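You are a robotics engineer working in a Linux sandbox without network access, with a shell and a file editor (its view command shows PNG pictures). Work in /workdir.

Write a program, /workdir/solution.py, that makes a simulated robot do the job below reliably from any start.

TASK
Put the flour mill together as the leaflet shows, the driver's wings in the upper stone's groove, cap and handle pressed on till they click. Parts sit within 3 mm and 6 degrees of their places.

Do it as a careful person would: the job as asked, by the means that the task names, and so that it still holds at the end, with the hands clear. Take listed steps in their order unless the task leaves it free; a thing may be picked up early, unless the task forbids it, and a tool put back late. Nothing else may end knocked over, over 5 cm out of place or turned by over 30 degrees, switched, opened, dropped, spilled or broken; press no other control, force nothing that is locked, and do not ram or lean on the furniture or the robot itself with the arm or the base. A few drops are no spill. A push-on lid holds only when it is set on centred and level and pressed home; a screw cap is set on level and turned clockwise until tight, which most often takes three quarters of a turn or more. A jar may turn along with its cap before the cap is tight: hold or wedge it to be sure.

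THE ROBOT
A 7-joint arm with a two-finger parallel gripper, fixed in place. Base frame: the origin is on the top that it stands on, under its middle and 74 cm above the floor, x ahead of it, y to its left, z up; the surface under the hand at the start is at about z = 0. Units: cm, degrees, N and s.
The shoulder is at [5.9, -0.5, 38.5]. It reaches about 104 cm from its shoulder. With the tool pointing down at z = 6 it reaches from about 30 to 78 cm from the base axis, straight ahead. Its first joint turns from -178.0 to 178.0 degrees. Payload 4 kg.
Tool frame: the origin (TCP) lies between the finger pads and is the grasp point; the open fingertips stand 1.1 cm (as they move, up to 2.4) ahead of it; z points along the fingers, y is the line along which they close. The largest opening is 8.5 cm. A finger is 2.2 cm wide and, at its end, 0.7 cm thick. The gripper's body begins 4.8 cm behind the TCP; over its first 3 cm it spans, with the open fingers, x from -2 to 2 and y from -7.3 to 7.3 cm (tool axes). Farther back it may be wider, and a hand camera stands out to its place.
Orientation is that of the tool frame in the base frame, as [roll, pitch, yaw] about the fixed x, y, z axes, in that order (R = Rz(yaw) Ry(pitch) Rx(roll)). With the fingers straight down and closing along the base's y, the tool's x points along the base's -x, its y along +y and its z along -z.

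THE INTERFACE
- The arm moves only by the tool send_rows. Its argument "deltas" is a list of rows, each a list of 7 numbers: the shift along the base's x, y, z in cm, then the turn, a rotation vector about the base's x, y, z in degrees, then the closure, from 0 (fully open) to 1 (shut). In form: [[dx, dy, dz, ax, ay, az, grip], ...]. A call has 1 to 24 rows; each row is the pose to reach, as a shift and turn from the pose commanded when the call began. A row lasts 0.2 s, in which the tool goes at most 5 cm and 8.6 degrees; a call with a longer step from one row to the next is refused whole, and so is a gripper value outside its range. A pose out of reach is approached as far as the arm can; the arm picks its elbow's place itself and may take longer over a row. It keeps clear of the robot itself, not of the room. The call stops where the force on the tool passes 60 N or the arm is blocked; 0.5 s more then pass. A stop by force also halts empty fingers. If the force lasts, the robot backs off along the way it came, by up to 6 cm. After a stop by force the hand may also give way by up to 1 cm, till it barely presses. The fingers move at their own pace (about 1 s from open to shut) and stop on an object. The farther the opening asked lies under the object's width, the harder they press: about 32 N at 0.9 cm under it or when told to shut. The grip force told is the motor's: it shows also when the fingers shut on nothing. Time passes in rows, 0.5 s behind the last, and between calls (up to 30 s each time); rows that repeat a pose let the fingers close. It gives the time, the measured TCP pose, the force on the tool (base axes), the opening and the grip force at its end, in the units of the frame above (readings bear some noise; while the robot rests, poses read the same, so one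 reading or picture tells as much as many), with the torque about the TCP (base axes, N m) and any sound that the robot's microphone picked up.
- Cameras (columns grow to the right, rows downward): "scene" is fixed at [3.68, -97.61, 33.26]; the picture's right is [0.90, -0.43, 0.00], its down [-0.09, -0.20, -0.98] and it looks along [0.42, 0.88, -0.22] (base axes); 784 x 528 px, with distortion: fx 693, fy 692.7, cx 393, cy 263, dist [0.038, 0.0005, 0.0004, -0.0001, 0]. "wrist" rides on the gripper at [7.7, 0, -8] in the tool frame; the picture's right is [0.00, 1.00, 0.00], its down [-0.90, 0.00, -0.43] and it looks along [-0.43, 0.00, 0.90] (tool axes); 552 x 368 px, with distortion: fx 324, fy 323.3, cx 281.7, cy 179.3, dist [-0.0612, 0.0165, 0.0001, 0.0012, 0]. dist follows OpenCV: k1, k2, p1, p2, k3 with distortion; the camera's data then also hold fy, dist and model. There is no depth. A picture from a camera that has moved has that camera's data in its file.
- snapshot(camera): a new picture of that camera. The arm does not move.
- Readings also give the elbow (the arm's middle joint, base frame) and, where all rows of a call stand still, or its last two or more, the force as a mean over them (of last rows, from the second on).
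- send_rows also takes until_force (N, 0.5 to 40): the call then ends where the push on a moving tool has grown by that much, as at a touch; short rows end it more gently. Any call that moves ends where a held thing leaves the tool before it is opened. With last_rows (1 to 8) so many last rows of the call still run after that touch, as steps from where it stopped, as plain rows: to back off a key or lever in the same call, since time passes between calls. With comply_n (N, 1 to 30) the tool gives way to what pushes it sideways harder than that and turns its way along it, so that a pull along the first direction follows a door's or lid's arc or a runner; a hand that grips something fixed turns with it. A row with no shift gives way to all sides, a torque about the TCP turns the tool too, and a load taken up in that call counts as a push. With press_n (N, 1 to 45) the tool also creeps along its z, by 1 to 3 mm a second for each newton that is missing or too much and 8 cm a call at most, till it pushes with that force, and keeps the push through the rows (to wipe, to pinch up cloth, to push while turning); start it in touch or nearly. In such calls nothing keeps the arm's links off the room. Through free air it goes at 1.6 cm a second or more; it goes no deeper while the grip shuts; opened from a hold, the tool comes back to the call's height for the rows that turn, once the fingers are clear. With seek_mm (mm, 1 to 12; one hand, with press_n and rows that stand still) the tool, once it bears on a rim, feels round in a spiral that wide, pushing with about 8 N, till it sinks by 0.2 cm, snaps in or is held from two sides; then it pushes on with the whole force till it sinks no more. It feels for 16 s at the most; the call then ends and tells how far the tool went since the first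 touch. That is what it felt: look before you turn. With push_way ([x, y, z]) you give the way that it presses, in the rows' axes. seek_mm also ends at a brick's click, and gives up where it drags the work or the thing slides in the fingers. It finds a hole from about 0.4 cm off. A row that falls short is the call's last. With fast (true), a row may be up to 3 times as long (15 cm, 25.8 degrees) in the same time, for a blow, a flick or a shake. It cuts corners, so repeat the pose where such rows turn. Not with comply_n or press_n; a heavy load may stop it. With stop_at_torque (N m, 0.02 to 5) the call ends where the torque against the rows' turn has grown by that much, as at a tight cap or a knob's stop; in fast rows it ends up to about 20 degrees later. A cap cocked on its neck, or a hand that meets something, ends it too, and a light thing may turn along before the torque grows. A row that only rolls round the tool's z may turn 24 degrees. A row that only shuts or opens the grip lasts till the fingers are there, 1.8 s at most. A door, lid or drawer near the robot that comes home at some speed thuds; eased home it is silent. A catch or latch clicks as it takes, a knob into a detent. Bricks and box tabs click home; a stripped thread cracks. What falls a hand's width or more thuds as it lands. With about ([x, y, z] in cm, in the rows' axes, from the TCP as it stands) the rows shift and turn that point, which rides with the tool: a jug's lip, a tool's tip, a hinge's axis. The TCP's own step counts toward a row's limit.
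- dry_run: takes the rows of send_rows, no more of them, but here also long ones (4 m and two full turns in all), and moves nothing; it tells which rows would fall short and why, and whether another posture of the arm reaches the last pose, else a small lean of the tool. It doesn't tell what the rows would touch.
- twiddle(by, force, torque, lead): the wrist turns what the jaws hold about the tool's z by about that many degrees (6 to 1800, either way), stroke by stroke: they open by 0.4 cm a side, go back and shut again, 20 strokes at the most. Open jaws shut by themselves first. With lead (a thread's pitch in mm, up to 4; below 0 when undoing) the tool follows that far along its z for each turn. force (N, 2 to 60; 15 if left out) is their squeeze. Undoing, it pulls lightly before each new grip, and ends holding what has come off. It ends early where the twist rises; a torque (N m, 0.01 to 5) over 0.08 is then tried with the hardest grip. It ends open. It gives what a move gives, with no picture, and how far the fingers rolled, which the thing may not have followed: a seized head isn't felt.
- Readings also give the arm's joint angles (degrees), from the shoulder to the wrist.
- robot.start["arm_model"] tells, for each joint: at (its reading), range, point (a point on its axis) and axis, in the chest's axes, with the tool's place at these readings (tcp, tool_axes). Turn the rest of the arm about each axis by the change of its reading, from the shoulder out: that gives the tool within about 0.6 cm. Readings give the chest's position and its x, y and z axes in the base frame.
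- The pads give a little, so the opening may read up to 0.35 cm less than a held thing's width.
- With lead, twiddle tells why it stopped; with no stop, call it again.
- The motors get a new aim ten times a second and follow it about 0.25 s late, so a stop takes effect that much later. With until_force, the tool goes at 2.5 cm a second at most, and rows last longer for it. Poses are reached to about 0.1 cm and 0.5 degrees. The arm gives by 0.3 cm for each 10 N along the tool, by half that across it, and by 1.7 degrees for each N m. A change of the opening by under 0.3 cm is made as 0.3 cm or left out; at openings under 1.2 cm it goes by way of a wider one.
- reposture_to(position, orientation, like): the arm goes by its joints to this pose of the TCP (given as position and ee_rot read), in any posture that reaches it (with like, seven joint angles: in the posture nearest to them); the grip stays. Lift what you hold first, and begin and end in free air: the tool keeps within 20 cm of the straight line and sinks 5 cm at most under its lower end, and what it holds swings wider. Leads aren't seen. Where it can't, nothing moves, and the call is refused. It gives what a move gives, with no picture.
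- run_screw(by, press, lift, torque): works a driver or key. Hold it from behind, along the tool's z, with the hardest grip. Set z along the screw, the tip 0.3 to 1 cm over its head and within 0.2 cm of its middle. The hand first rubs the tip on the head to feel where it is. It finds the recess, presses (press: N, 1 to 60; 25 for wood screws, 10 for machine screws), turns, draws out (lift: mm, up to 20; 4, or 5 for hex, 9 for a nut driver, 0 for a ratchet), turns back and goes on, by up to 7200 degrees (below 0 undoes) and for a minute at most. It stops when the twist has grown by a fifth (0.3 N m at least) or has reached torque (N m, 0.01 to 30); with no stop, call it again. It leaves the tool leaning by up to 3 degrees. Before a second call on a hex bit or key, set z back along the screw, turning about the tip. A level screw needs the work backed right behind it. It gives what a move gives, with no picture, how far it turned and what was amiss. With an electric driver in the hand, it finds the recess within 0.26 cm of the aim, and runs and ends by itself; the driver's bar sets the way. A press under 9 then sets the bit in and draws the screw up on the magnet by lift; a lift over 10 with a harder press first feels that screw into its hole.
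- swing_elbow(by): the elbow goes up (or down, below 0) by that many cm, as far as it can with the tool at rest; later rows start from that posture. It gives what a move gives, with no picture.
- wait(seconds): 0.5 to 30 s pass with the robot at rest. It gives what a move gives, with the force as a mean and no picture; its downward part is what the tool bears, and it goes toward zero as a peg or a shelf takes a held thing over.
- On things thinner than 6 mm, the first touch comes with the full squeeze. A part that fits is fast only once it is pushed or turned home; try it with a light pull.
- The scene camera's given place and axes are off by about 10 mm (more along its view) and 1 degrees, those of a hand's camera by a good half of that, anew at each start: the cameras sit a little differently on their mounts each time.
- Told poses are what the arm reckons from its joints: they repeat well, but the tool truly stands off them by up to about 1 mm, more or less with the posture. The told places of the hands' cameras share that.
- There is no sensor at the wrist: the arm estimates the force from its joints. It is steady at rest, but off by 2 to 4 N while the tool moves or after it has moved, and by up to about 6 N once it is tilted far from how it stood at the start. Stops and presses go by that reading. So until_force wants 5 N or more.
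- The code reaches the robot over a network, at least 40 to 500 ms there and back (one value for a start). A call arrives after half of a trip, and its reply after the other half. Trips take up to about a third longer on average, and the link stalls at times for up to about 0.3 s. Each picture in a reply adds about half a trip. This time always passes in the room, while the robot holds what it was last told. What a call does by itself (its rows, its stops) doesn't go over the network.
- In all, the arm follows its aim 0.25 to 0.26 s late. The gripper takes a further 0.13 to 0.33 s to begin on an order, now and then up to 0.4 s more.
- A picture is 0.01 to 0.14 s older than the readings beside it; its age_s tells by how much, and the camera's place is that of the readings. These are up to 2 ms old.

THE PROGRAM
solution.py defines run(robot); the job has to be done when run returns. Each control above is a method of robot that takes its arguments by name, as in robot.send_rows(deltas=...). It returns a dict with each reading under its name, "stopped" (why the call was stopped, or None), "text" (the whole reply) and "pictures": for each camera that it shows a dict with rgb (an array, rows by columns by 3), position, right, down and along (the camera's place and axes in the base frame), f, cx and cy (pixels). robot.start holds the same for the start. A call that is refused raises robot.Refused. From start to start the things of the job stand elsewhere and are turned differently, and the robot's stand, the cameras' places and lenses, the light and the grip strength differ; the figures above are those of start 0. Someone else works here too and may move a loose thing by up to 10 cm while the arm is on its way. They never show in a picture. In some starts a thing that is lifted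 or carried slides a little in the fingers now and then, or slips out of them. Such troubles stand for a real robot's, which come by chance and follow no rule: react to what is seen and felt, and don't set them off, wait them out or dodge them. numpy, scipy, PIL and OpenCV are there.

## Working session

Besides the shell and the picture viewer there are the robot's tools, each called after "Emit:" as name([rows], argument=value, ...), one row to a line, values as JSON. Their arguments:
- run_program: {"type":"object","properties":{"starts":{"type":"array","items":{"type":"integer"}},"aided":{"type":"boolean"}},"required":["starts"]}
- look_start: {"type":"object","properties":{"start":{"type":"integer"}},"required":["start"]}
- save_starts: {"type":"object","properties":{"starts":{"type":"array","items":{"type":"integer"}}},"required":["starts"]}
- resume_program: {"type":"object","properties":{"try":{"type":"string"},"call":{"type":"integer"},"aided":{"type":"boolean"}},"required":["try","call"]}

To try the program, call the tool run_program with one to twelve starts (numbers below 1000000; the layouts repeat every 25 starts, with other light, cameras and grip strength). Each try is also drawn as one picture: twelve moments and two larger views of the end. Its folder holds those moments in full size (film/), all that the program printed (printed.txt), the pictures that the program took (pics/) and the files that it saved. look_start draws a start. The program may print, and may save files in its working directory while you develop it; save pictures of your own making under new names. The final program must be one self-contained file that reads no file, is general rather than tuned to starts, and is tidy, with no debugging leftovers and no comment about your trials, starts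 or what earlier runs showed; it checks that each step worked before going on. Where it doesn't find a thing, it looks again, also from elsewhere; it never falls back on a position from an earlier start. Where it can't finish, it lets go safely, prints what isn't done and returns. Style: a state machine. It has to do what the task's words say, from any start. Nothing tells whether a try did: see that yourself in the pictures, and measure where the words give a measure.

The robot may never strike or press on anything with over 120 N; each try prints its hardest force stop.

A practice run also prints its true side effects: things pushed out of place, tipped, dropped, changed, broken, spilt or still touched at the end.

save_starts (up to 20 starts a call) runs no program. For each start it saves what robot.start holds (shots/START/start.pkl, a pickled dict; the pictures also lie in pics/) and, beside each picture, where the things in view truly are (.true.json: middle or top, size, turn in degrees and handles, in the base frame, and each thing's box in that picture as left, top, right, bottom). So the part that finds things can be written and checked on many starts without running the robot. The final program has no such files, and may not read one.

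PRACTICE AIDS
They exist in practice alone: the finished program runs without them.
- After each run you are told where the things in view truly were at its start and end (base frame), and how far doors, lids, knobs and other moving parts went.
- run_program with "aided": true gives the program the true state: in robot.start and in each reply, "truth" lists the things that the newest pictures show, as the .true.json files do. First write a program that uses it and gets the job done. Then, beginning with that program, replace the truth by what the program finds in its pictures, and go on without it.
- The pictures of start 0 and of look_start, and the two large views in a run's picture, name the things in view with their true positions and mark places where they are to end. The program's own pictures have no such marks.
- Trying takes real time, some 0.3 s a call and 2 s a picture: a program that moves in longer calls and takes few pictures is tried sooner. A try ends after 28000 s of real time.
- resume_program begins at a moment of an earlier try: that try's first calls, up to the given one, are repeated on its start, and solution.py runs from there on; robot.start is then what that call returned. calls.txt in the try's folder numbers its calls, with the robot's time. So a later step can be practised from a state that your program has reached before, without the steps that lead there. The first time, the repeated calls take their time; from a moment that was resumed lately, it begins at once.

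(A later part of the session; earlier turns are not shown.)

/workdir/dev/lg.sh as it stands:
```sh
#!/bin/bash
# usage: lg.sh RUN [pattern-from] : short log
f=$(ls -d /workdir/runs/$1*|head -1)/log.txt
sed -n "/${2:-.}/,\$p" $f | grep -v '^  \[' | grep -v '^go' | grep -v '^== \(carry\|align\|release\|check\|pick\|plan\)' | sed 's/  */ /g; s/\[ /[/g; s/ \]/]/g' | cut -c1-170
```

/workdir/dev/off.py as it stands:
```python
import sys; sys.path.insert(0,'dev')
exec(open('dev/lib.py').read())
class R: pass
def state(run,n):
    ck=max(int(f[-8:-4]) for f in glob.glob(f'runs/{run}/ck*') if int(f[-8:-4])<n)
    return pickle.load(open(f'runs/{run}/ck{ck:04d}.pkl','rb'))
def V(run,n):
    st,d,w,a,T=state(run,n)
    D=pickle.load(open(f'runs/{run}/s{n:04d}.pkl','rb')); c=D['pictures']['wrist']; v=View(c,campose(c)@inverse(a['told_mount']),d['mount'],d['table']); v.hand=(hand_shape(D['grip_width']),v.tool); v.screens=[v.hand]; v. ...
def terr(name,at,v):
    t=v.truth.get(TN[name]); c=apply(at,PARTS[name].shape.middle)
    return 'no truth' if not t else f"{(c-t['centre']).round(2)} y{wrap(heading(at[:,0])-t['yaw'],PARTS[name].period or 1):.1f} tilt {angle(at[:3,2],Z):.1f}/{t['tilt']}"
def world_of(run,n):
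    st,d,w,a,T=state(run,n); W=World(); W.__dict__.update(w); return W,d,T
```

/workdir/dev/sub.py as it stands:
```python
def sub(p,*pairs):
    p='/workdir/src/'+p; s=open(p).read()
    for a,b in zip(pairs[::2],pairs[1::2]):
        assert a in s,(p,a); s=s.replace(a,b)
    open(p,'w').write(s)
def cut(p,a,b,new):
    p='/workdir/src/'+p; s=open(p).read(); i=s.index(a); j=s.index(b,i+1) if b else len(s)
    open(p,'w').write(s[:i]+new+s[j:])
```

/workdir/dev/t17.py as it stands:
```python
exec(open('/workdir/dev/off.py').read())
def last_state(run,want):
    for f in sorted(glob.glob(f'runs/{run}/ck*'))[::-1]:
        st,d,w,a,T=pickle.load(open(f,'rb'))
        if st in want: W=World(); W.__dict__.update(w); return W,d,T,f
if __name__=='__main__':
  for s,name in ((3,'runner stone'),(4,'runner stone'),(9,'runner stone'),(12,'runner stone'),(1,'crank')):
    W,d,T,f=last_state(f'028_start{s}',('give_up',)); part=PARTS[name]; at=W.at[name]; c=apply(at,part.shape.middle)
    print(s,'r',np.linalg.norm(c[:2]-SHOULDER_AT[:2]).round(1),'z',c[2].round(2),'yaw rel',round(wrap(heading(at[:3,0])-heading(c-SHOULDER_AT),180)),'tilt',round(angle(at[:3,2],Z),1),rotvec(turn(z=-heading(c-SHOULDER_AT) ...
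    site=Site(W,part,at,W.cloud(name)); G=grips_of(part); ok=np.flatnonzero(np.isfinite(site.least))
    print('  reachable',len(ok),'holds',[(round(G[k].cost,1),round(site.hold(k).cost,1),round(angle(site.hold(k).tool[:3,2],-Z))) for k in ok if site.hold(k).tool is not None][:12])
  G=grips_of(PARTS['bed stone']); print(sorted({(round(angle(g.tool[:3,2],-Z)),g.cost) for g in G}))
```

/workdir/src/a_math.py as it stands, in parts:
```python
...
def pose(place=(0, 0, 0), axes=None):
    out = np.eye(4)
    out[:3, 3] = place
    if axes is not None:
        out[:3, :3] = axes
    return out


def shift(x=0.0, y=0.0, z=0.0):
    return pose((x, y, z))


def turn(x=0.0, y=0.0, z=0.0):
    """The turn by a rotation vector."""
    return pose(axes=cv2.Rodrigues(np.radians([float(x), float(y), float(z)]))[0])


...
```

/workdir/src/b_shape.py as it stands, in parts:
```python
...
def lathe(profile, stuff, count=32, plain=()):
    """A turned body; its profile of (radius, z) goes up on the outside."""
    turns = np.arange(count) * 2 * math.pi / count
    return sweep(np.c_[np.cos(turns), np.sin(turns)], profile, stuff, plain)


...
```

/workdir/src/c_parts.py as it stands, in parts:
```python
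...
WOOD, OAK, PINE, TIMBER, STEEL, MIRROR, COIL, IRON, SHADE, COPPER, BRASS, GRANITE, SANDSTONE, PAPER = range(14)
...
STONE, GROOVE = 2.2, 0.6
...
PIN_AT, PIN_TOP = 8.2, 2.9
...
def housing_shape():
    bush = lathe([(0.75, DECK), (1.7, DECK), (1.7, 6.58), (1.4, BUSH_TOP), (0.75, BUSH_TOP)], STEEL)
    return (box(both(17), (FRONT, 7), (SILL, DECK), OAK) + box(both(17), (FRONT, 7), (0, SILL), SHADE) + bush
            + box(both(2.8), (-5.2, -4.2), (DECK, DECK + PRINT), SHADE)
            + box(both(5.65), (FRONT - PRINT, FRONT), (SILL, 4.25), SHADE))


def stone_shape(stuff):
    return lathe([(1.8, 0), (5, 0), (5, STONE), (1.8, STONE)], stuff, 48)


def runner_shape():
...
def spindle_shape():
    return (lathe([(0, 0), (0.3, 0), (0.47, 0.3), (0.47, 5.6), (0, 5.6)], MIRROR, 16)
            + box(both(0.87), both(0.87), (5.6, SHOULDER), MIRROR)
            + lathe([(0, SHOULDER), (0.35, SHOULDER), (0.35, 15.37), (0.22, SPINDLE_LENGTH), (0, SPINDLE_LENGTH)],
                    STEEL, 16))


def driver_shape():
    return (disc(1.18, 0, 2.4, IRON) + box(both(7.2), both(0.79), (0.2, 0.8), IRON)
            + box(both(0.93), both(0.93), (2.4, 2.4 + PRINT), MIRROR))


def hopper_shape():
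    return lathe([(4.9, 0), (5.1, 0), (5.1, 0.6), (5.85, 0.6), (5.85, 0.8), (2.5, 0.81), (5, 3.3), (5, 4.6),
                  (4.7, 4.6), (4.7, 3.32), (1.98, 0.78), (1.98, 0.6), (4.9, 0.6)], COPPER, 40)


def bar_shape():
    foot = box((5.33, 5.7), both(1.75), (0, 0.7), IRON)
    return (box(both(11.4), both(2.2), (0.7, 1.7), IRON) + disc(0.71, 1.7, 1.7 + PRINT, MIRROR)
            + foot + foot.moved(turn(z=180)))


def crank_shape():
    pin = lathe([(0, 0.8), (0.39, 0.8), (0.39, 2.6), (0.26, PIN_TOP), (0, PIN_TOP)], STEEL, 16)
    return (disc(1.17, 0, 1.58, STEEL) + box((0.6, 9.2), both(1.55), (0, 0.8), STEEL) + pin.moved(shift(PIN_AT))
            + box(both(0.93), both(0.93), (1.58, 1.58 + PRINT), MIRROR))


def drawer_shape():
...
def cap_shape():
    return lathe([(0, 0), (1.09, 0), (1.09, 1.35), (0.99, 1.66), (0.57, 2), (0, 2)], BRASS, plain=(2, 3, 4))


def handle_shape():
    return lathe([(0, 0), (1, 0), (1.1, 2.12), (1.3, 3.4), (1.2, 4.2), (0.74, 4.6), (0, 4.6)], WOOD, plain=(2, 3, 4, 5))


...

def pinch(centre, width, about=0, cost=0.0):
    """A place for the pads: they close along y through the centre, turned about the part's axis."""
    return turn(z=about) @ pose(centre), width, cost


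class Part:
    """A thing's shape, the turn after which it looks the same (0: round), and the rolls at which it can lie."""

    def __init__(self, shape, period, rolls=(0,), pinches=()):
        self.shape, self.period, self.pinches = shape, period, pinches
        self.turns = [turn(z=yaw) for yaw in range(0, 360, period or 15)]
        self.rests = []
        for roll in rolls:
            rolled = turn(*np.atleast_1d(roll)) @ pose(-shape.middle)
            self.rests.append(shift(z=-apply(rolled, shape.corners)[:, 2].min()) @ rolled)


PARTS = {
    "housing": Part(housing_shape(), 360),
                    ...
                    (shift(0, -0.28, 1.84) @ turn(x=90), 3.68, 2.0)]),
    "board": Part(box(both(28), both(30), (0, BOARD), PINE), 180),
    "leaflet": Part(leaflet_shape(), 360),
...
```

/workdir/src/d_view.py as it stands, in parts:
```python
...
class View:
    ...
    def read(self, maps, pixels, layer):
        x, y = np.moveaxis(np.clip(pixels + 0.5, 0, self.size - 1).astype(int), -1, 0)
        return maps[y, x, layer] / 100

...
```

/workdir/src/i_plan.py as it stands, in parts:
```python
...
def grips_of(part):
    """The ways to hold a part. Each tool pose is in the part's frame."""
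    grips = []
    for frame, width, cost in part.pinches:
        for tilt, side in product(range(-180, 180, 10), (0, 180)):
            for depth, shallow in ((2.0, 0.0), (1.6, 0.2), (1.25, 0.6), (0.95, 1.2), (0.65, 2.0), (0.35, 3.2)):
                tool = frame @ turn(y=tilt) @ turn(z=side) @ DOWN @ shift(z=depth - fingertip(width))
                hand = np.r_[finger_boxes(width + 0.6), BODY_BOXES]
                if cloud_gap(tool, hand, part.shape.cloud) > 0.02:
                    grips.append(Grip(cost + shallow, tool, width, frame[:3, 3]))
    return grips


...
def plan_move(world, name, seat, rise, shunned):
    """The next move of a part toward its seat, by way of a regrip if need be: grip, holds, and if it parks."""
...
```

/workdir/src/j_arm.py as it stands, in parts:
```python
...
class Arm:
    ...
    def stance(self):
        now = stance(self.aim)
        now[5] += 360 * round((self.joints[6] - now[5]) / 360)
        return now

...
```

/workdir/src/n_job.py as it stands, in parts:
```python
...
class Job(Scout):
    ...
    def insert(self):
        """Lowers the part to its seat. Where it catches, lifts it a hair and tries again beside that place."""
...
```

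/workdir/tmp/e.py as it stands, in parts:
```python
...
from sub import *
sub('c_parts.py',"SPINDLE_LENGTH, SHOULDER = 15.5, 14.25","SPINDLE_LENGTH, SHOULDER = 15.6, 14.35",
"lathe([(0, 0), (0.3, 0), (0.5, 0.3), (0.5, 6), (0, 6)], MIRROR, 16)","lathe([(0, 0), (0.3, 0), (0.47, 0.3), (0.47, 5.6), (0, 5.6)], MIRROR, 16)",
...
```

View /workdir/tmp/m.png

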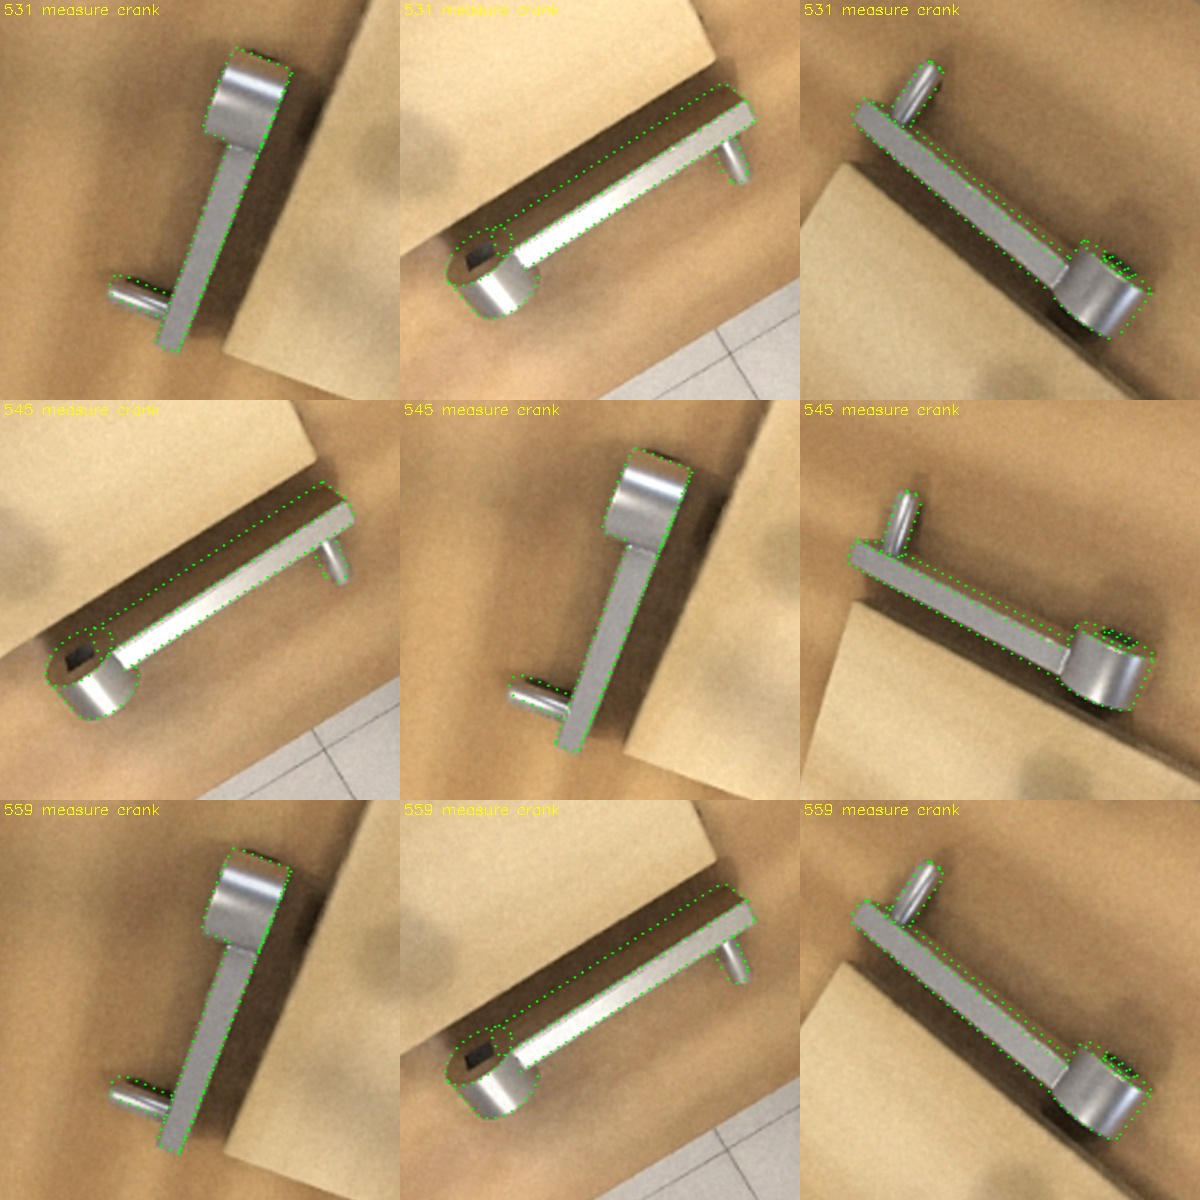

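```bash
cd /workdir && sed -i 's#f=$(ls -d /workdir/runs/$1\*|head -1)/log.txt#f=/workdir/runs/$1/log.txt; [ -f $f ] || f=$(ls -d /workdir/runs/$1*|head -1)/log.txt#' dev/lg.sh && python - <<'E'
import sys; sys.path.insert(0,'dev')
from sub import *
cut('c_parts.py','def pinch(centre','class Part:','''# A place for the pads, which close along the frame's y. The hand may tilt about that line, and its fingertips
# pass the frame's origin by one of the depths; the shallower, the less safe, and so the dearer.
DEPTHS = ((2.0, 0.0), (1.6, 0.2), (1.25, 0.6), (0.95, 1.2), (0.65, 2.0), (0.35, 3.2))
Pinch = namedtuple("Pinch", "frame width cost tilts depths", defaults=(0.0, range(-180, 180, 10), DEPTHS))


def pinches(centre, width, abouts=(0,), cost=0.0):
    """Level pinches through a centre, turned about the part's axis."""
    return [Pinch(turn(z=about) @ pose(centre), width, cost + abs(about) / 100) for about in abouts]


def stone_pinches(abouts):
    """One finger goes into the stone's eye: straight, or for a far reach at a slant, with a corner first."""
    found = pinches((0, 3.21, 1.8), 3.58, abouts)
    for tilt, (depth, cost), about, sign in product(range(25, 61, 5), ((1.5, 1.5), (1.2, 2.2), (0.9, 3.5)), abouts, (1, -1)):
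        sin, cos = math.sin(math.radians(tilt)), math.cos(math.radians(tilt))
        chord = depth * sin / cos + min(2.2 * cos, depth * cos / sin)
        if chord < 3.0:
            wall = math.sqrt(1.8 ** 2 - chord ** 2 / 4)
            tip = shift(sign * (depth * sin / cos - chord / 2 + 1.1 * cos), (5 + wall) / 2, STONE - depth + 1.1 * sin)
            found.append(Pinch(turn(z=about) @ tip, 5 - wall, cost, (-sign * tilt,), ((0.0, 0.0),)))
    return found


''')
cut('c_parts.py','PARTS = {','    "board": Part(','''ASKEW, UPRIGHT, ENDWISE = range(-45, 46, 15), turn(x=90), turn(z=90)
PARTS = {
    "housing": Part(housing_shape(), 360),
    "bed stone": Part(stone_shape(GRANITE), 0, (0,), stone_pinches((0,))),
    "runner stone": Part(runner_shape(), 180, (0,), stone_pinches(range(-90, 90, 15))),
    "spindle": Part(spindle_shape(), 90, (0, 90), pinches((0, 0, 12.6), 0.87) + pinches((0, 0, 9), 0.87, cost=1)),
    "driver": Part(driver_shape(), 180, (0, 90, 180),
                   pinches((0, 0, 2.1), 2.36, ASKEW) + [Pinch(shift(0, y, 1.2) @ UPRIGHT, 2.4, 2.0) for y in (-0.5, 0.5)]
                   + [Pinch(shift(z=0.5) @ ENDWISE, 7.2, 2.0), Pinch(shift(z=1.7) @ ENDWISE, 2.36, 2.0)]),
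    "spring": Part(lathe([(0.82, 0), (1, 0), (1, 3.17), (0.82, 3.17)], COIL, 24), 0, (0, 90),
                   pinches((0, 0, 2.7), 2.06) + pinches((0, 0, 0.5), 2.06, cost=0.5)),
    "hoop": Part(lathe([(5.2, 0.2), (5.4, 0), (5.85, 0), (5.85, 5.4), (5.4, 5.4), (5.2, 5.2)], WOOD, 48), 0, (0, 90),
                 pinches((0, 5.47, 5.2), 0.74) + [Pinch(shift(0, 5.3, 2.7) @ UPRIGHT, 5.4, 2.0)]),
    "hopper": Part(hopper_shape(), 0, (0, 103, 180),
                   pinches((0, 4.78, 4.35), 0.44) + [Pinch(shift(0, 4.9, 2.3) @ UPRIGHT, 4.6, 2.0)]),
    "bar": Part(bar_shape(), 180, (0, 90, 180),
                [Pinch(shift(x, 0, 1.5), 2.2, x / 2) for x in (0, 2.5, 3.7)]
                + [Pinch(shift(2, y, 1.2) @ UPRIGHT, 1.0, 2.0) for y in (-0.6, 0.6)]),
    "crank": Part(crank_shape(), 360, (0, 90, -90, 140, -140),
                  pinches((0, 0, 1.2), 2.34, ASKEW) + pinches((2.9, 0, 0.7), 1.55, cost=1.5)
                  + [Pinch(shift(3.3, 0, 0.4) @ UPRIGHT, 0.8, 0.5), Pinch(shift(PIN_AT, 0, 1.9) @ ENDWISE, 0.78, 2.0),
                     Pinch(shift(z=1.3) @ ENDWISE, 2.34, 2.0)]
                  + [Pinch(shift(0, y, 0.79) @ UPRIGHT, 1.58, 1.5) for y in (-0.8, 0.8)]),
    "cap": Part(cap_shape(), 0, (0, 90, 180), pinches((0, 0, 1.4), 2.18) + pinches((0, 0, 0.5), 2.18, cost=0.5)),
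    "handle": Part(handle_shape(), 0, (0, 85, 180), pinches((0, 0, 3.7), 2.6) + pinches((0, 0, 1.2), 2.15, cost=1)),
    "drawer": Part(drawer_shape(), 360, (0, (0, 90), (0, -90), -90, 180),
                   [Pinch(shift(0, 1.45, 2.2) @ ENDWISE, 5.6), Pinch(shift(0, 5.5, 1.6) @ ENDWISE, 5.6, 1.0),
                    Pinch(shift(0, 7.61, 2.9), 0.38, 2.0), Pinch(shift(0, 6.9, 1.58) @ UPRIGHT, 3.17, 2.0)]
                   + [Pinch(shift(x, 4, 2.9) @ ENDWISE, 0.38, 2.0) for x in (-2.61, 2.61)]),
''')
sub('i_plan.py','''    for frame, width, cost in part.pinches:
        for tilt, side in product(range(-180, 180, 10), (0, 180)):
            for depth, shallow in ((2.0, 0.0), (1.6, 0.2), (1.25, 0.6), (0.95, 1.2), (0.65, 2.0), (0.35, 3.2)):
''','''    for frame, width, cost, tilts, depths in part.pinches:
        for tilt, side in product(tilts, (0, 180)):
            for depth, shallow in depths:
''')
E
cat > dev/t19.py <<'E'
exec(open('/workdir/dev/t17.py').read().split("if __name__")[0])
SEAT={'runner stone':(shift(z=8.4),1.3),'crank':(shift(z=16.6),4.3),'handle':(shift(8.2,0,17.4),3.4)}
def pm(W,name):
    t=time.time(); m=plan_move(W,name,W.at['housing']@SEAT[name][0],SEAT[name][1],[])
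    if m is None: print(name,'NONE',round(time.time()-t)); return
    g,s,tt,p=m; print(name,'%.0fs'%(time.time()-t),g.cost,round(g.width,2),g.centre.round(1),round(s.cost,1),stance(s.tool).round(),s.opening.__round__(1),round(tt.cost,1),stance(tt.tool).round(),p); return m
if __name__=='__main__':
  for s,name in ((3,'runner stone'),(4,'runner stone'),(9,'runner stone'),(12,'runner stone'),(1,'crank')):
    W,d,T,f=last_state(f'028_start{s}',('give_up',))
    for k in range(4):
        m=pm(W,name)
        if not m or not m[3]: break
        W.at[name]=m[2].at
E
python dev/t19.py
```

```text
runner stone 7s 3.5 3.48 [-2.7  1.9  1.9] 0.5 [-16.  82.   5. -14. -23. 148.] 5.5 0.8 [ 10.  50.  13.   6.  34. -10.] False
runner stone 4s 3.5 3.44 [-2.3  2.5  2.1] 0.9 [-10.  89.   5.  -8. -35. -10.] 5.4 1.3 [-31.  68.   4. -43. -13. -74.] True
runner stone 1s 0.6 3.58 [0.  3.2 1.8] 0.3 [ -31.   68.    3.    0.    0. -104.] 4.9 0.3 [  6.  48.  11.   0.   0. -54.] False
runner stone 1s 3.5 3.45 [2.2 2.5 2. ] 0.6 [ -4.  86.   5.   3. -31.   2.] 5.4 1.3 [ 13.  49.  12. -40.  -3. -85.] False
runner stone 0s 3.5 3.45 [-2.2  2.5  2. ] 1.1 [-11.  89.   4. -13. -38. 162.] 5.4 1.0 [ 11.  48.  12.  18.  36. -27.] False
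crank 8s 3.5 1.58 [0.  0.8 0.8] 1.7 [  -1.   80.    4.   21.  -17. -135.] 3.6 0.6 [-57.  54.   5.  16.  25. -33.] True
crank 6s 5.2 0.78 [8.2 0.  1.9] 5.5 [ -48.   48.    4.  -37.   33. -132.] 2.8 3.4 [ -5.  49.  20. -28. -28. 135.] False
```

```bash
cd /workdir && wc -l src/*.py && cat dev/build.sh && cat dev/sm.sh && ls runs | tail -30
```

```text
   92 src/a_math.py
   89 src/b_shape.py
  167 src/c_parts.py
  217 src/d_view.py
   60 src/e_fit.py
  121 src/f_kin.py
  196 src/g_find.py
   67 src/h_world.py
  176 src/i_plan.py
   80 src/j_arm.py
  209 src/k_eyes.py
  518 src/n_job.py
 1992 total
#!/bin/bash
# usage: build.sh LIMIT [RESUME-tuple] [extra file]
cd /workdir
{ cat src/[a-z]_*.py dev/rec.py; echo "LIMIT=${1:-99}"; echo "RESUME=${2:-None}"; [ -n "$3" ] && cat "$3"; } > solution.py
python -c "exec(open('solution.py').read())" && echo built
#!/bin/bash
# usage: sm.sh RUN : setbacks and oddities per start
for d in $(ls -d /workdir/runs/$1* | sort -V); do
  f=$d/log.txt; echo "#### $(basename $d): $(tail -1 $d/printed.txt | cut -c1-50) | $(grep '\[time' $f | tail -1 | cut -c10-)"
  awk '/^== /{st=$2; p=$0; sub(/^== [a-z_]* /,"",p)} /^!!/{sub(/!! setback /,""); print "  "p": "substr($0,1,70)} /\*\*\*/{print "  "substr($0,1,24)"... far from truth"} /^plan.*True$/{print "  "p": parks"} /descend/{n[p]++} /^== straighten/{print "  nudge "p} /^== put_back/{print "  put_back "p} END{s=""; for(k in n) if(n[k]>2) s=s" "k":"n[k]; if(s) print "  pecks"s}' $f | grep -v 'seek leaflet\|seek housing' | uniq -c | sed 's,^ *1 ,,' | head -14
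done
011_start0
012_start2
013_start2
014_start2
015_start2
016_start2
017_start2
018_start5
018_start7
019_start7
020_start7
021_start7
022_start7
023_start7
024_start7
025_start7
026_start7
027_start7
028_start0
028_start1
028_start10
028_start11
028_start12
028_start2
028_start3
028_start4
028_start5
028_start6
028_start8
028_start9
```

```bash
cd /workdir && cat src/a_math.py src/b_shape.py src/c_parts.py
```

```text
import copy
import math
from collections import Counter, namedtuple
from contextlib import suppress
from functools import cached_property, lru_cache
from itertools import product

import cv2
import numpy as np
from scipy.linalg import block_diag
from scipy.spatial.transform import Rotation

# ----------------------------------------------------------------------------
# Poses: 4 x 4 matrices, in cm and degrees
# ----------------------------------------------------------------------------

X, Y, Z = np.eye(3)


def unit(v):
    v = np.asarray(v, float)
    return v / np.maximum(np.linalg.norm(v, axis=-1, keepdims=True), 1e-12)


def pose(place=(0, 0, 0), axes=None):
    out = np.eye(4)
    out[:3, 3] = place
    if axes is not None:
        out[:3, :3] = axes
    return out


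def shift(x=0.0, y=0.0, z=0.0):
    return pose((x, y, z))


def turn(x=0.0, y=0.0, z=0.0):
    """The turn by a rotation vector."""
    return pose(axes=cv2.Rodrigues(np.radians([float(x), float(y), float(z)]))[0])


def inverse(a):
    return pose(-a[:3, :3].T @ a[:3, 3], a[:3, :3].T)


def apply(a, points):
    return np.asarray(points, float) @ a[:3, :3].T + a[:3, 3]


def rotvec(a):
    return Rotation.from_matrix(a[:3, :3]).as_rotvec(degrees=True)


def nudged(a, step, about=None):
    """The pose a, turned by step[3:] about a point (its origin) and shifted by step[:3]."""
    about = a[:3, 3] if about is None else np.asarray(about, float)
    return pose(about + step[:3]) @ turn(*step[3:]) @ pose(-about) @ a


def change(a, b):
    """The step that takes the pose a to the pose b."""
    return np.r_[b[:3, 3] - a[:3, 3], rotvec(b @ inverse(a))]


def angle(u, v):
    return math.degrees(math.acos(max(-1.0, min(1.0, np.dot(u, v) / math.sqrt(np.dot(u, u) * np.dot(v, v) + 1e-24)))))


def heading(v):
    return math.degrees(math.atan2(v[1], v[0]))


def wrap(degrees, period=360.0):
    return (degrees + period / 2) % period - period / 2


def swing(u, v):
    """The least turn that takes the direction u to v."""
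    return turn(*(unit(np.cross(u, v)) * angle(u, v)))


def apart(a, b):
    """How far two poses are from each other, with ten degrees for a centimetre."""
    return np.linalg.norm(change(a, b) * (1, 1, 1, 0.1, 0.1, 0.1))


def between(a, b, share):
    return nudged(a, change(a, b) * share)


def raised(a, height):
    return shift(z=height) @ a


# ----------------------------------------------------------------------------
# Shapes
# ----------------------------------------------------------------------------

class Shape:
    """A body made of flat four-cornered faces, with the edges between them."""

    def __init__(self, corners, faces, stuff, edges, sides, marks):
        self.corners, self.faces, self.stuff = corners, faces, stuff
        self.edges, self.sides, self.marks = edges, sides, marks
        quads = corners[faces]
        across = np.cross(quads[:, 2] - quads[:, 0], quads[:, 3] - quads[:, 1])
        self.areas = np.linalg.norm(across, axis=1) / 2
        self.normals = unit(across)
        self.centres = quads.mean(1)
        self.offsets = (self.normals * self.centres).sum(1)
        bend = (self.normals[sides[:, 0]] * self.normals[sides[:, 1]]).sum(1)
        self.sharp = (bend < 0.88) & marks
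        self.middle = (corners.min(0) + corners.max(0)) / 2
        self.radius = np.linalg.norm(corners - self.middle, axis=1).max()

    def __add__(self, other):
        corners, faces = len(self.corners), len(self.faces)
        return Shape(np.vstack([self.corners, other.corners]),
                     np.vstack([self.faces, other.faces + corners]),
                     np.r_[self.stuff, other.stuff],
                     np.vstack([self.edges, other.edges + corners]),
                     np.vstack([self.sides, other.sides + faces]),
                     np.r_[self.marks, other.marks])

    def moved(self, by):
        return Shape(apply(by, self.corners), self.faces, self.stuff, self.edges, self.sides, self.marks)

    def scatter(self, count):
        """Points spread evenly over the surface."""
        k = np.arange(count) + 0.5
        face = np.searchsorted(np.cumsum(self.areas) / self.areas.sum(), k / count)
        u, v = (k * 0.7548777 % 1)[:, None], (k * 0.5698403 % 1)[:, None]
        q = self.corners[self.faces[face]]
        return (q[:, 0] * (1 - u) + q[:, 1] * u) * (1 - v) + (q[:, 3] * (1 - u) + q[:, 2] * u) * v

    @cached_property
    def specks(self):
        return self.scatter(30)

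    @cached_property
    def cloud(self):
        """Points on the surface and the edges, close enough to keep a finger out."""
        spacing = max(0.3, math.sqrt(self.areas.sum() / 1500))
        rims = [np.linspace(a, b, 2 + int(np.linalg.norm(b - a) / spacing))
                for a, b in self.corners[self.edges[self.sharp]]]
        return np.unique(np.vstack([self.scatter(int(self.areas.sum() / spacing ** 2))] + rims).round(2), axis=0)


def sweep(outline, profile, stuff, plain=()):
    """A closed profile of (scale, z) pairs, swept round an outline. Rings in plain show no edge."""
    n, m = len(outline), len(profile)
    corners = np.array([(x * r, y * r, z) for r, z in profile for x, y in outline], float)
    i, j = (a.ravel() for a in np.mgrid[:m, :n])
    here, beside, above = i * n + j, i * n + (j + 1) % n, (i + 1) % m * n + j
    faces = np.c_[here, beside, (i + 1) % m * n + (j + 1) % n, above]
    edges = np.r_[np.c_[here, beside], np.c_[here, above]]
    sides = np.r_[np.c_[here, (i - 1) % m * n + j], np.c_[here, i * n + (j - 1) % n]]
    radii = np.array([r for r, _ in profile])
    real = np.r_[radii[i] > 0, radii[i] + radii[(i + 1) % m] > 0]
    marks = np.r_[~np.isin(i, plain), np.ones(n * m, bool)]
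    return Shape(corners, faces, np.full(n * m, stuff), edges[real], sides[real], marks[real])


def lathe(profile, stuff, count=32, plain=()):
    """A turned body; its profile of (radius, z) goes up on the outside."""
    turns = np.arange(count) * 2 * math.pi / count
    return sweep(np.c_[np.cos(turns), np.sin(turns)], profile, stuff, plain)


def disc(radius, low, high, stuff):
    return lathe([(0, low), (radius, low), (radius, high), (0, high)], stuff, 24)


def box(xs, ys, zs, stuff):
    a, b = (xs[1] - xs[0]) / 2, (ys[1] - ys[0]) / 2
    body = sweep([(a, -b), (a, b), (-a, b), (-a, -b)], [(0, zs[0]), (1, zs[0]), (1, zs[1]), (0, zs[1])], stuff)
    return body.moved(shift(xs[0] + a, ys[0] + b))


def both(size):
    return -size / 2, size / 2


# ----------------------------------------------------------------------------
# The kit. Each part's origin is on its axis, at its foot, as it sits in the mill.
# The mill's frame: origin under the bush, x to the right, the drawer at -y.
# ----------------------------------------------------------------------------

WOOD, OAK, PINE, TIMBER, STEEL, MIRROR, COIL, IRON, SHADE, COPPER, BRASS, GRANITE, SANDSTONE, PAPER = range(14)
PRINT = 0.01

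DECK, BUSH_TOP, FRONT, SILL = 6.2, 7.0, -9.5, 0.7
STONE, GROOVE = 2.2, 0.6
SPINDLE_LENGTH, SHOULDER = 15.6, 14.35
PIN_AT, PIN_TOP = 8.2, 2.9
BOARD = 1.0


def housing_shape():
    bush = lathe([(0.75, DECK), (1.7, DECK), (1.7, 6.58), (1.4, BUSH_TOP), (0.75, BUSH_TOP)], STEEL)
    return (box(both(17), (FRONT, 7), (SILL, DECK), OAK) + box(both(17), (FRONT, 7), (0, SILL), SHADE) + bush
            + box(both(2.8), (-5.2, -4.2), (DECK, DECK + PRINT), SHADE)
            + box(both(5.65), (FRONT - PRINT, FRONT), (SILL, 4.25), SHADE))


def stone_shape(stuff):
    return lathe([(1.8, 0), (5, 0), (5, STONE), (1.8, STONE)], stuff, 48)


def runner_shape():
    stone = stone_shape(SANDSTONE)
    for ring in stone.corners.reshape(4, 48, 3):
        wall = math.asin(0.45 / ring[0, 0])
        half = np.r_[-0.98 * wall, 0.98 * wall, np.linspace(wall, math.pi - wall, 22)]
        ring[:, :2] = ring[0, 0] * np.c_[np.r_[np.cos(half), -np.cos(half)], np.r_[np.sin(half), -np.sin(half)]]
        ring[[0, 1, 24, 25], 2] = min(ring[0, 2], STONE - GROOVE)
    stone.stuff.reshape(4, 48)[2, [47, 0, 1, 23, 24, 25]] = SHADE
    stone.marks &= (stone.stuff[stone.sides] != SHADE).any(1)
    return stone.moved(np.eye(4))


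def spindle_shape():
    return (lathe([(0, 0), (0.3, 0), (0.47, 0.3), (0.47, 5.6), (0, 5.6)], MIRROR, 16)
            + box(both(0.87), both(0.87), (5.6, SHOULDER), MIRROR)
            + lathe([(0, SHOULDER), (0.35, SHOULDER), (0.35, 15.37), (0.22, SPINDLE_LENGTH), (0, SPINDLE_LENGTH)],
                    STEEL, 16))


def driver_shape():
    return (disc(1.18, 0, 2.4, IRON) + box(both(7.2), both(0.79), (0.2, 0.8), IRON)
            + box(both(0.93), both(0.93), (2.4, 2.4 + PRINT), MIRROR))


def hopper_shape():
    return lathe([(4.9, 0), (5.1, 0), (5.1, 0.6), (5.85, 0.6), (5.85, 0.8), (2.5, 0.81), (5, 3.3), (5, 4.6),
                  (4.7, 4.6), (4.7, 3.32), (1.98, 0.78), (1.98, 0.6), (4.9, 0.6)], COPPER, 40)


def bar_shape():
    foot = box((5.33, 5.7), both(1.75), (0, 0.7), IRON)
    return (box(both(11.4), both(2.2), (0.7, 1.7), IRON) + disc(0.71, 1.7, 1.7 + PRINT, MIRROR)
            + foot + foot.moved(turn(z=180)))


def crank_shape():
    pin = lathe([(0, 0.8), (0.39, 0.8), (0.39, 2.6), (0.26, PIN_TOP), (0, PIN_TOP)], STEEL, 16)
    return (disc(1.17, 0, 1.58, STEEL) + box((0.6, 9.2), both(1.55), (0, 0.8), STEEL) + pin.moved(shift(PIN_AT))
            + box(both(0.93), both(0.93), (1.58, 1.58 + PRINT), MIRROR))


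def drawer_shape():
    walls = sweep([(1, -1), (1, 1), (-1, 1), (-1, -1)],
                  [(0, 0), (1, 0), (1, 3.17), (0.5, 3.17), (0.5, 0.4), (0, 0.4)], WOOD)
    side, inner = np.sign(walls.corners[:, :2]), np.abs(walls.corners[:, :1]) < 1
    walls.corners[:, :2] = side * (np.array([2.8, 3.9]) - inner * np.where(side < 0, [0.38, PRINT], 0.38))
    knob = lathe([(0, 0.56), (0.48, 0.56), (0.48, 1.3), (0.88, 1.3), (0.88, 2.1), (0.7, 2.3), (0, 2.3)], IRON, 20)
    return (walls.moved(shift(y=3.9)) + box(both(6.6), (-0.56, 0), (0, 3.68), WOOD)
            + knob.moved(shift(z=2) @ turn(x=90)))


def cap_shape():
    return lathe([(0, 0), (1.09, 0), (1.09, 1.35), (0.99, 1.66), (0.57, 2), (0, 2)], BRASS, plain=(2, 3, 4))


def handle_shape():
    return lathe([(0, 0), (1, 0), (1.1, 2.12), (1.3, 3.4), (1.2, 4.2), (0.74, 4.6), (0, 4.6)], WOOD, plain=(2, 3, 4, 5))


def leaflet_shape():
    sheet = box(both(42), (0, 0.3), (0, 30.2), PAPER).moved(shift(0, -9.4, 0.4) @ turn(x=-30))
    return sheet + box(both(42), both(19.3), (0, 0.3), PAPER)


# A place for the pads, which close along the frame's y. The hand may tilt about that line, and its fingertips
# pass the frame's origin by one of the depths; the shallower, the less safe, and so the dearer.
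DEPTHS = ((2.0, 0.0), (1.6, 0.2), (1.25, 0.6), (0.95, 1.2), (0.65, 2.0), (0.35, 3.2))
Pinch = namedtuple("Pinch", "frame width cost tilts depths", defaults=(0.0, range(-180, 180, 10), DEPTHS))


def pinches(centre, width, abouts=(0,), cost=0.0):
    """Level pinches through a centre, turned about the part's axis."""
    return [Pinch(turn(z=about) @ pose(centre), width, cost + abs(about) / 100) for about in abouts]


def stone_pinches(abouts):
    """One finger goes into the stone's eye: straight, or for a far reach at a slant, with a corner first."""
    found = pinches((0, 3.21, 1.8), 3.58, abouts)
    for tilt, (depth, cost), about, sign in product(range(25, 61, 5), ((1.5, 1.5), (1.2, 2.2), (0.9, 3.5)), abouts, (1, -1)):
        sin, cos = math.sin(math.radians(tilt)), math.cos(math.radians(tilt))
        chord = depth * sin / cos + min(2.2 * cos, depth * cos / sin)
        if chord < 3.0:
            wall = math.sqrt(1.8 ** 2 - chord ** 2 / 4)
            tip = shift(sign * (depth * sin / cos - chord / 2 + 1.1 * cos), (5 + wall) / 2, STONE - depth + 1.1 * sin)
            found.append(Pinch(turn(z=about) @ tip, 5 - wall, cost, (-sign * tilt,), ((0.0, 0.0),)))
    return found


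class Part:
    """A thing's shape, the turn after which it looks the same (0: round), and the rolls at which it can lie."""

    def __init__(self, shape, period, rolls=(0,), pinches=()):
        self.shape, self.period, self.pinches = shape, period, pinches
        self.turns = [turn(z=yaw) for yaw in range(0, 360, period or 15)]
        self.rests = []
        for roll in rolls:
            rolled = turn(*np.atleast_1d(roll)) @ pose(-shape.middle)
            self.rests.append(shift(z=-apply(rolled, shape.corners)[:, 2].min()) @ rolled)


ASKEW, UPRIGHT, ENDWISE = range(-45, 46, 15), turn(x=90), turn(z=90)
PARTS = {
    "housing": Part(housing_shape(), 360),
    "bed stone": Part(stone_shape(GRANITE), 0, (0,), stone_pinches((0,))),
    "runner stone": Part(runner_shape(), 180, (0,), stone_pinches(range(-90, 90, 15))),
    "spindle": Part(spindle_shape(), 90, (0, 90), pinches((0, 0, 12.6), 0.87) + pinches((0, 0, 9), 0.87, cost=1)),
    "driver": Part(driver_shape(), 180, (0, 90, 180),
                   pinches((0, 0, 2.1), 2.36, ASKEW) + [Pinch(shift(0, y, 1.2) @ UPRIGHT, 2.4, 2.0) for y in (-0.5, 0.5)]
                   + [Pinch(shift(z=0.5) @ ENDWISE, 7.2, 2.0), Pinch(shift(z=1.7) @ ENDWISE, 2.36, 2.0)]),
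    "spring": Part(lathe([(0.82, 0), (1, 0), (1, 3.17), (0.82, 3.17)], COIL, 24), 0, (0, 90),
                   pinches((0, 0, 2.7), 2.06) + pinches((0, 0, 0.5), 2.06, cost=0.5)),
    "hoop": Part(lathe([(5.2, 0.2), (5.4, 0), (5.85, 0), (5.85, 5.4), (5.4, 5.4), (5.2, 5.2)], WOOD, 48), 0, (0, 90),
                 pinches((0, 5.47, 5.2), 0.74) + [Pinch(shift(0, 5.3, 2.7) @ UPRIGHT, 5.4, 2.0)]),
    "hopper": Part(hopper_shape(), 0, (0, 103, 180),
                   pinches((0, 4.78, 4.35), 0.44) + [Pinch(shift(0, 4.9, 2.3) @ UPRIGHT, 4.6, 2.0)]),
    "bar": Part(bar_shape(), 180, (0, 90, 180),
                [Pinch(shift(x, 0, 1.5), 2.2, x / 2) for x in (0, 2.5, 3.7)]
                + [Pinch(shift(2, y, 1.2) @ UPRIGHT, 1.0, 2.0) for y in (-0.6, 0.6)]),
    "crank": Part(crank_shape(), 360, (0, 90, -90, 140, -140),
                  pinches((0, 0, 1.2), 2.34, ASKEW) + pinches((2.9, 0, 0.7), 1.55, cost=1.5)
                  + [Pinch(shift(3.3, 0, 0.4) @ UPRIGHT, 0.8, 0.5), Pinch(shift(PIN_AT, 0, 1.9) @ ENDWISE, 0.78, 2.0),
                     Pinch(shift(z=1.3) @ ENDWISE, 2.34, 2.0)]
                  + [Pinch(shift(0, y, 0.79) @ UPRIGHT, 1.58, 1.5) for y in (-0.8, 0.8)]),
    "cap": Part(cap_shape(), 0, (0, 90, 180), pinches((0, 0, 1.4), 2.18) + pinches((0, 0, 0.5), 2.18, cost=0.5)),
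    "handle": Part(handle_shape(), 0, (0, 85, 180), pinches((0, 0, 3.7), 2.6) + pinches((0, 0, 1.2), 2.15, cost=1)),
    "drawer": Part(drawer_shape(), 360, (0, (0, 90), (0, -90), -90, 180),
                   [Pinch(shift(0, 1.45, 2.2) @ ENDWISE, 5.6), Pinch(shift(0, 5.5, 1.6) @ ENDWISE, 5.6, 1.0),
                    Pinch(shift(0, 7.61, 2.9), 0.38, 2.0), Pinch(shift(0, 6.9, 1.58) @ UPRIGHT, 3.17, 2.0)]
                   + [Pinch(shift(x, 4, 2.9) @ ENDWISE, 0.38, 2.0) for x in (-2.61, 2.61)]),
    "board": Part(box(both(28), both(30), (0, BOARD), PINE), 180),
    "leaflet": Part(leaflet_shape(), 360),
}

# A board carries a socket, in which the spindle stands, and a peg.
SOCKET_AT = shift(6, 11, BOARD)
FITTINGS = (lathe([(0.6, 0), (1.3, 0), (1.3, 2.8), (0.6, 2.8)], MIRROR, 24)
            + disc(0.45, 0, 1.5, MIRROR).moved(shift(-2, -7)))
ROBOT_STAND = (box(both(24), (-12, 22.5), (0, 10), IRON) + disc(4, 10, 80, IRON).moved(shift(-3, 17.5))
               + disc(7, 10, 45, IRON).moved(shift(2)))
```

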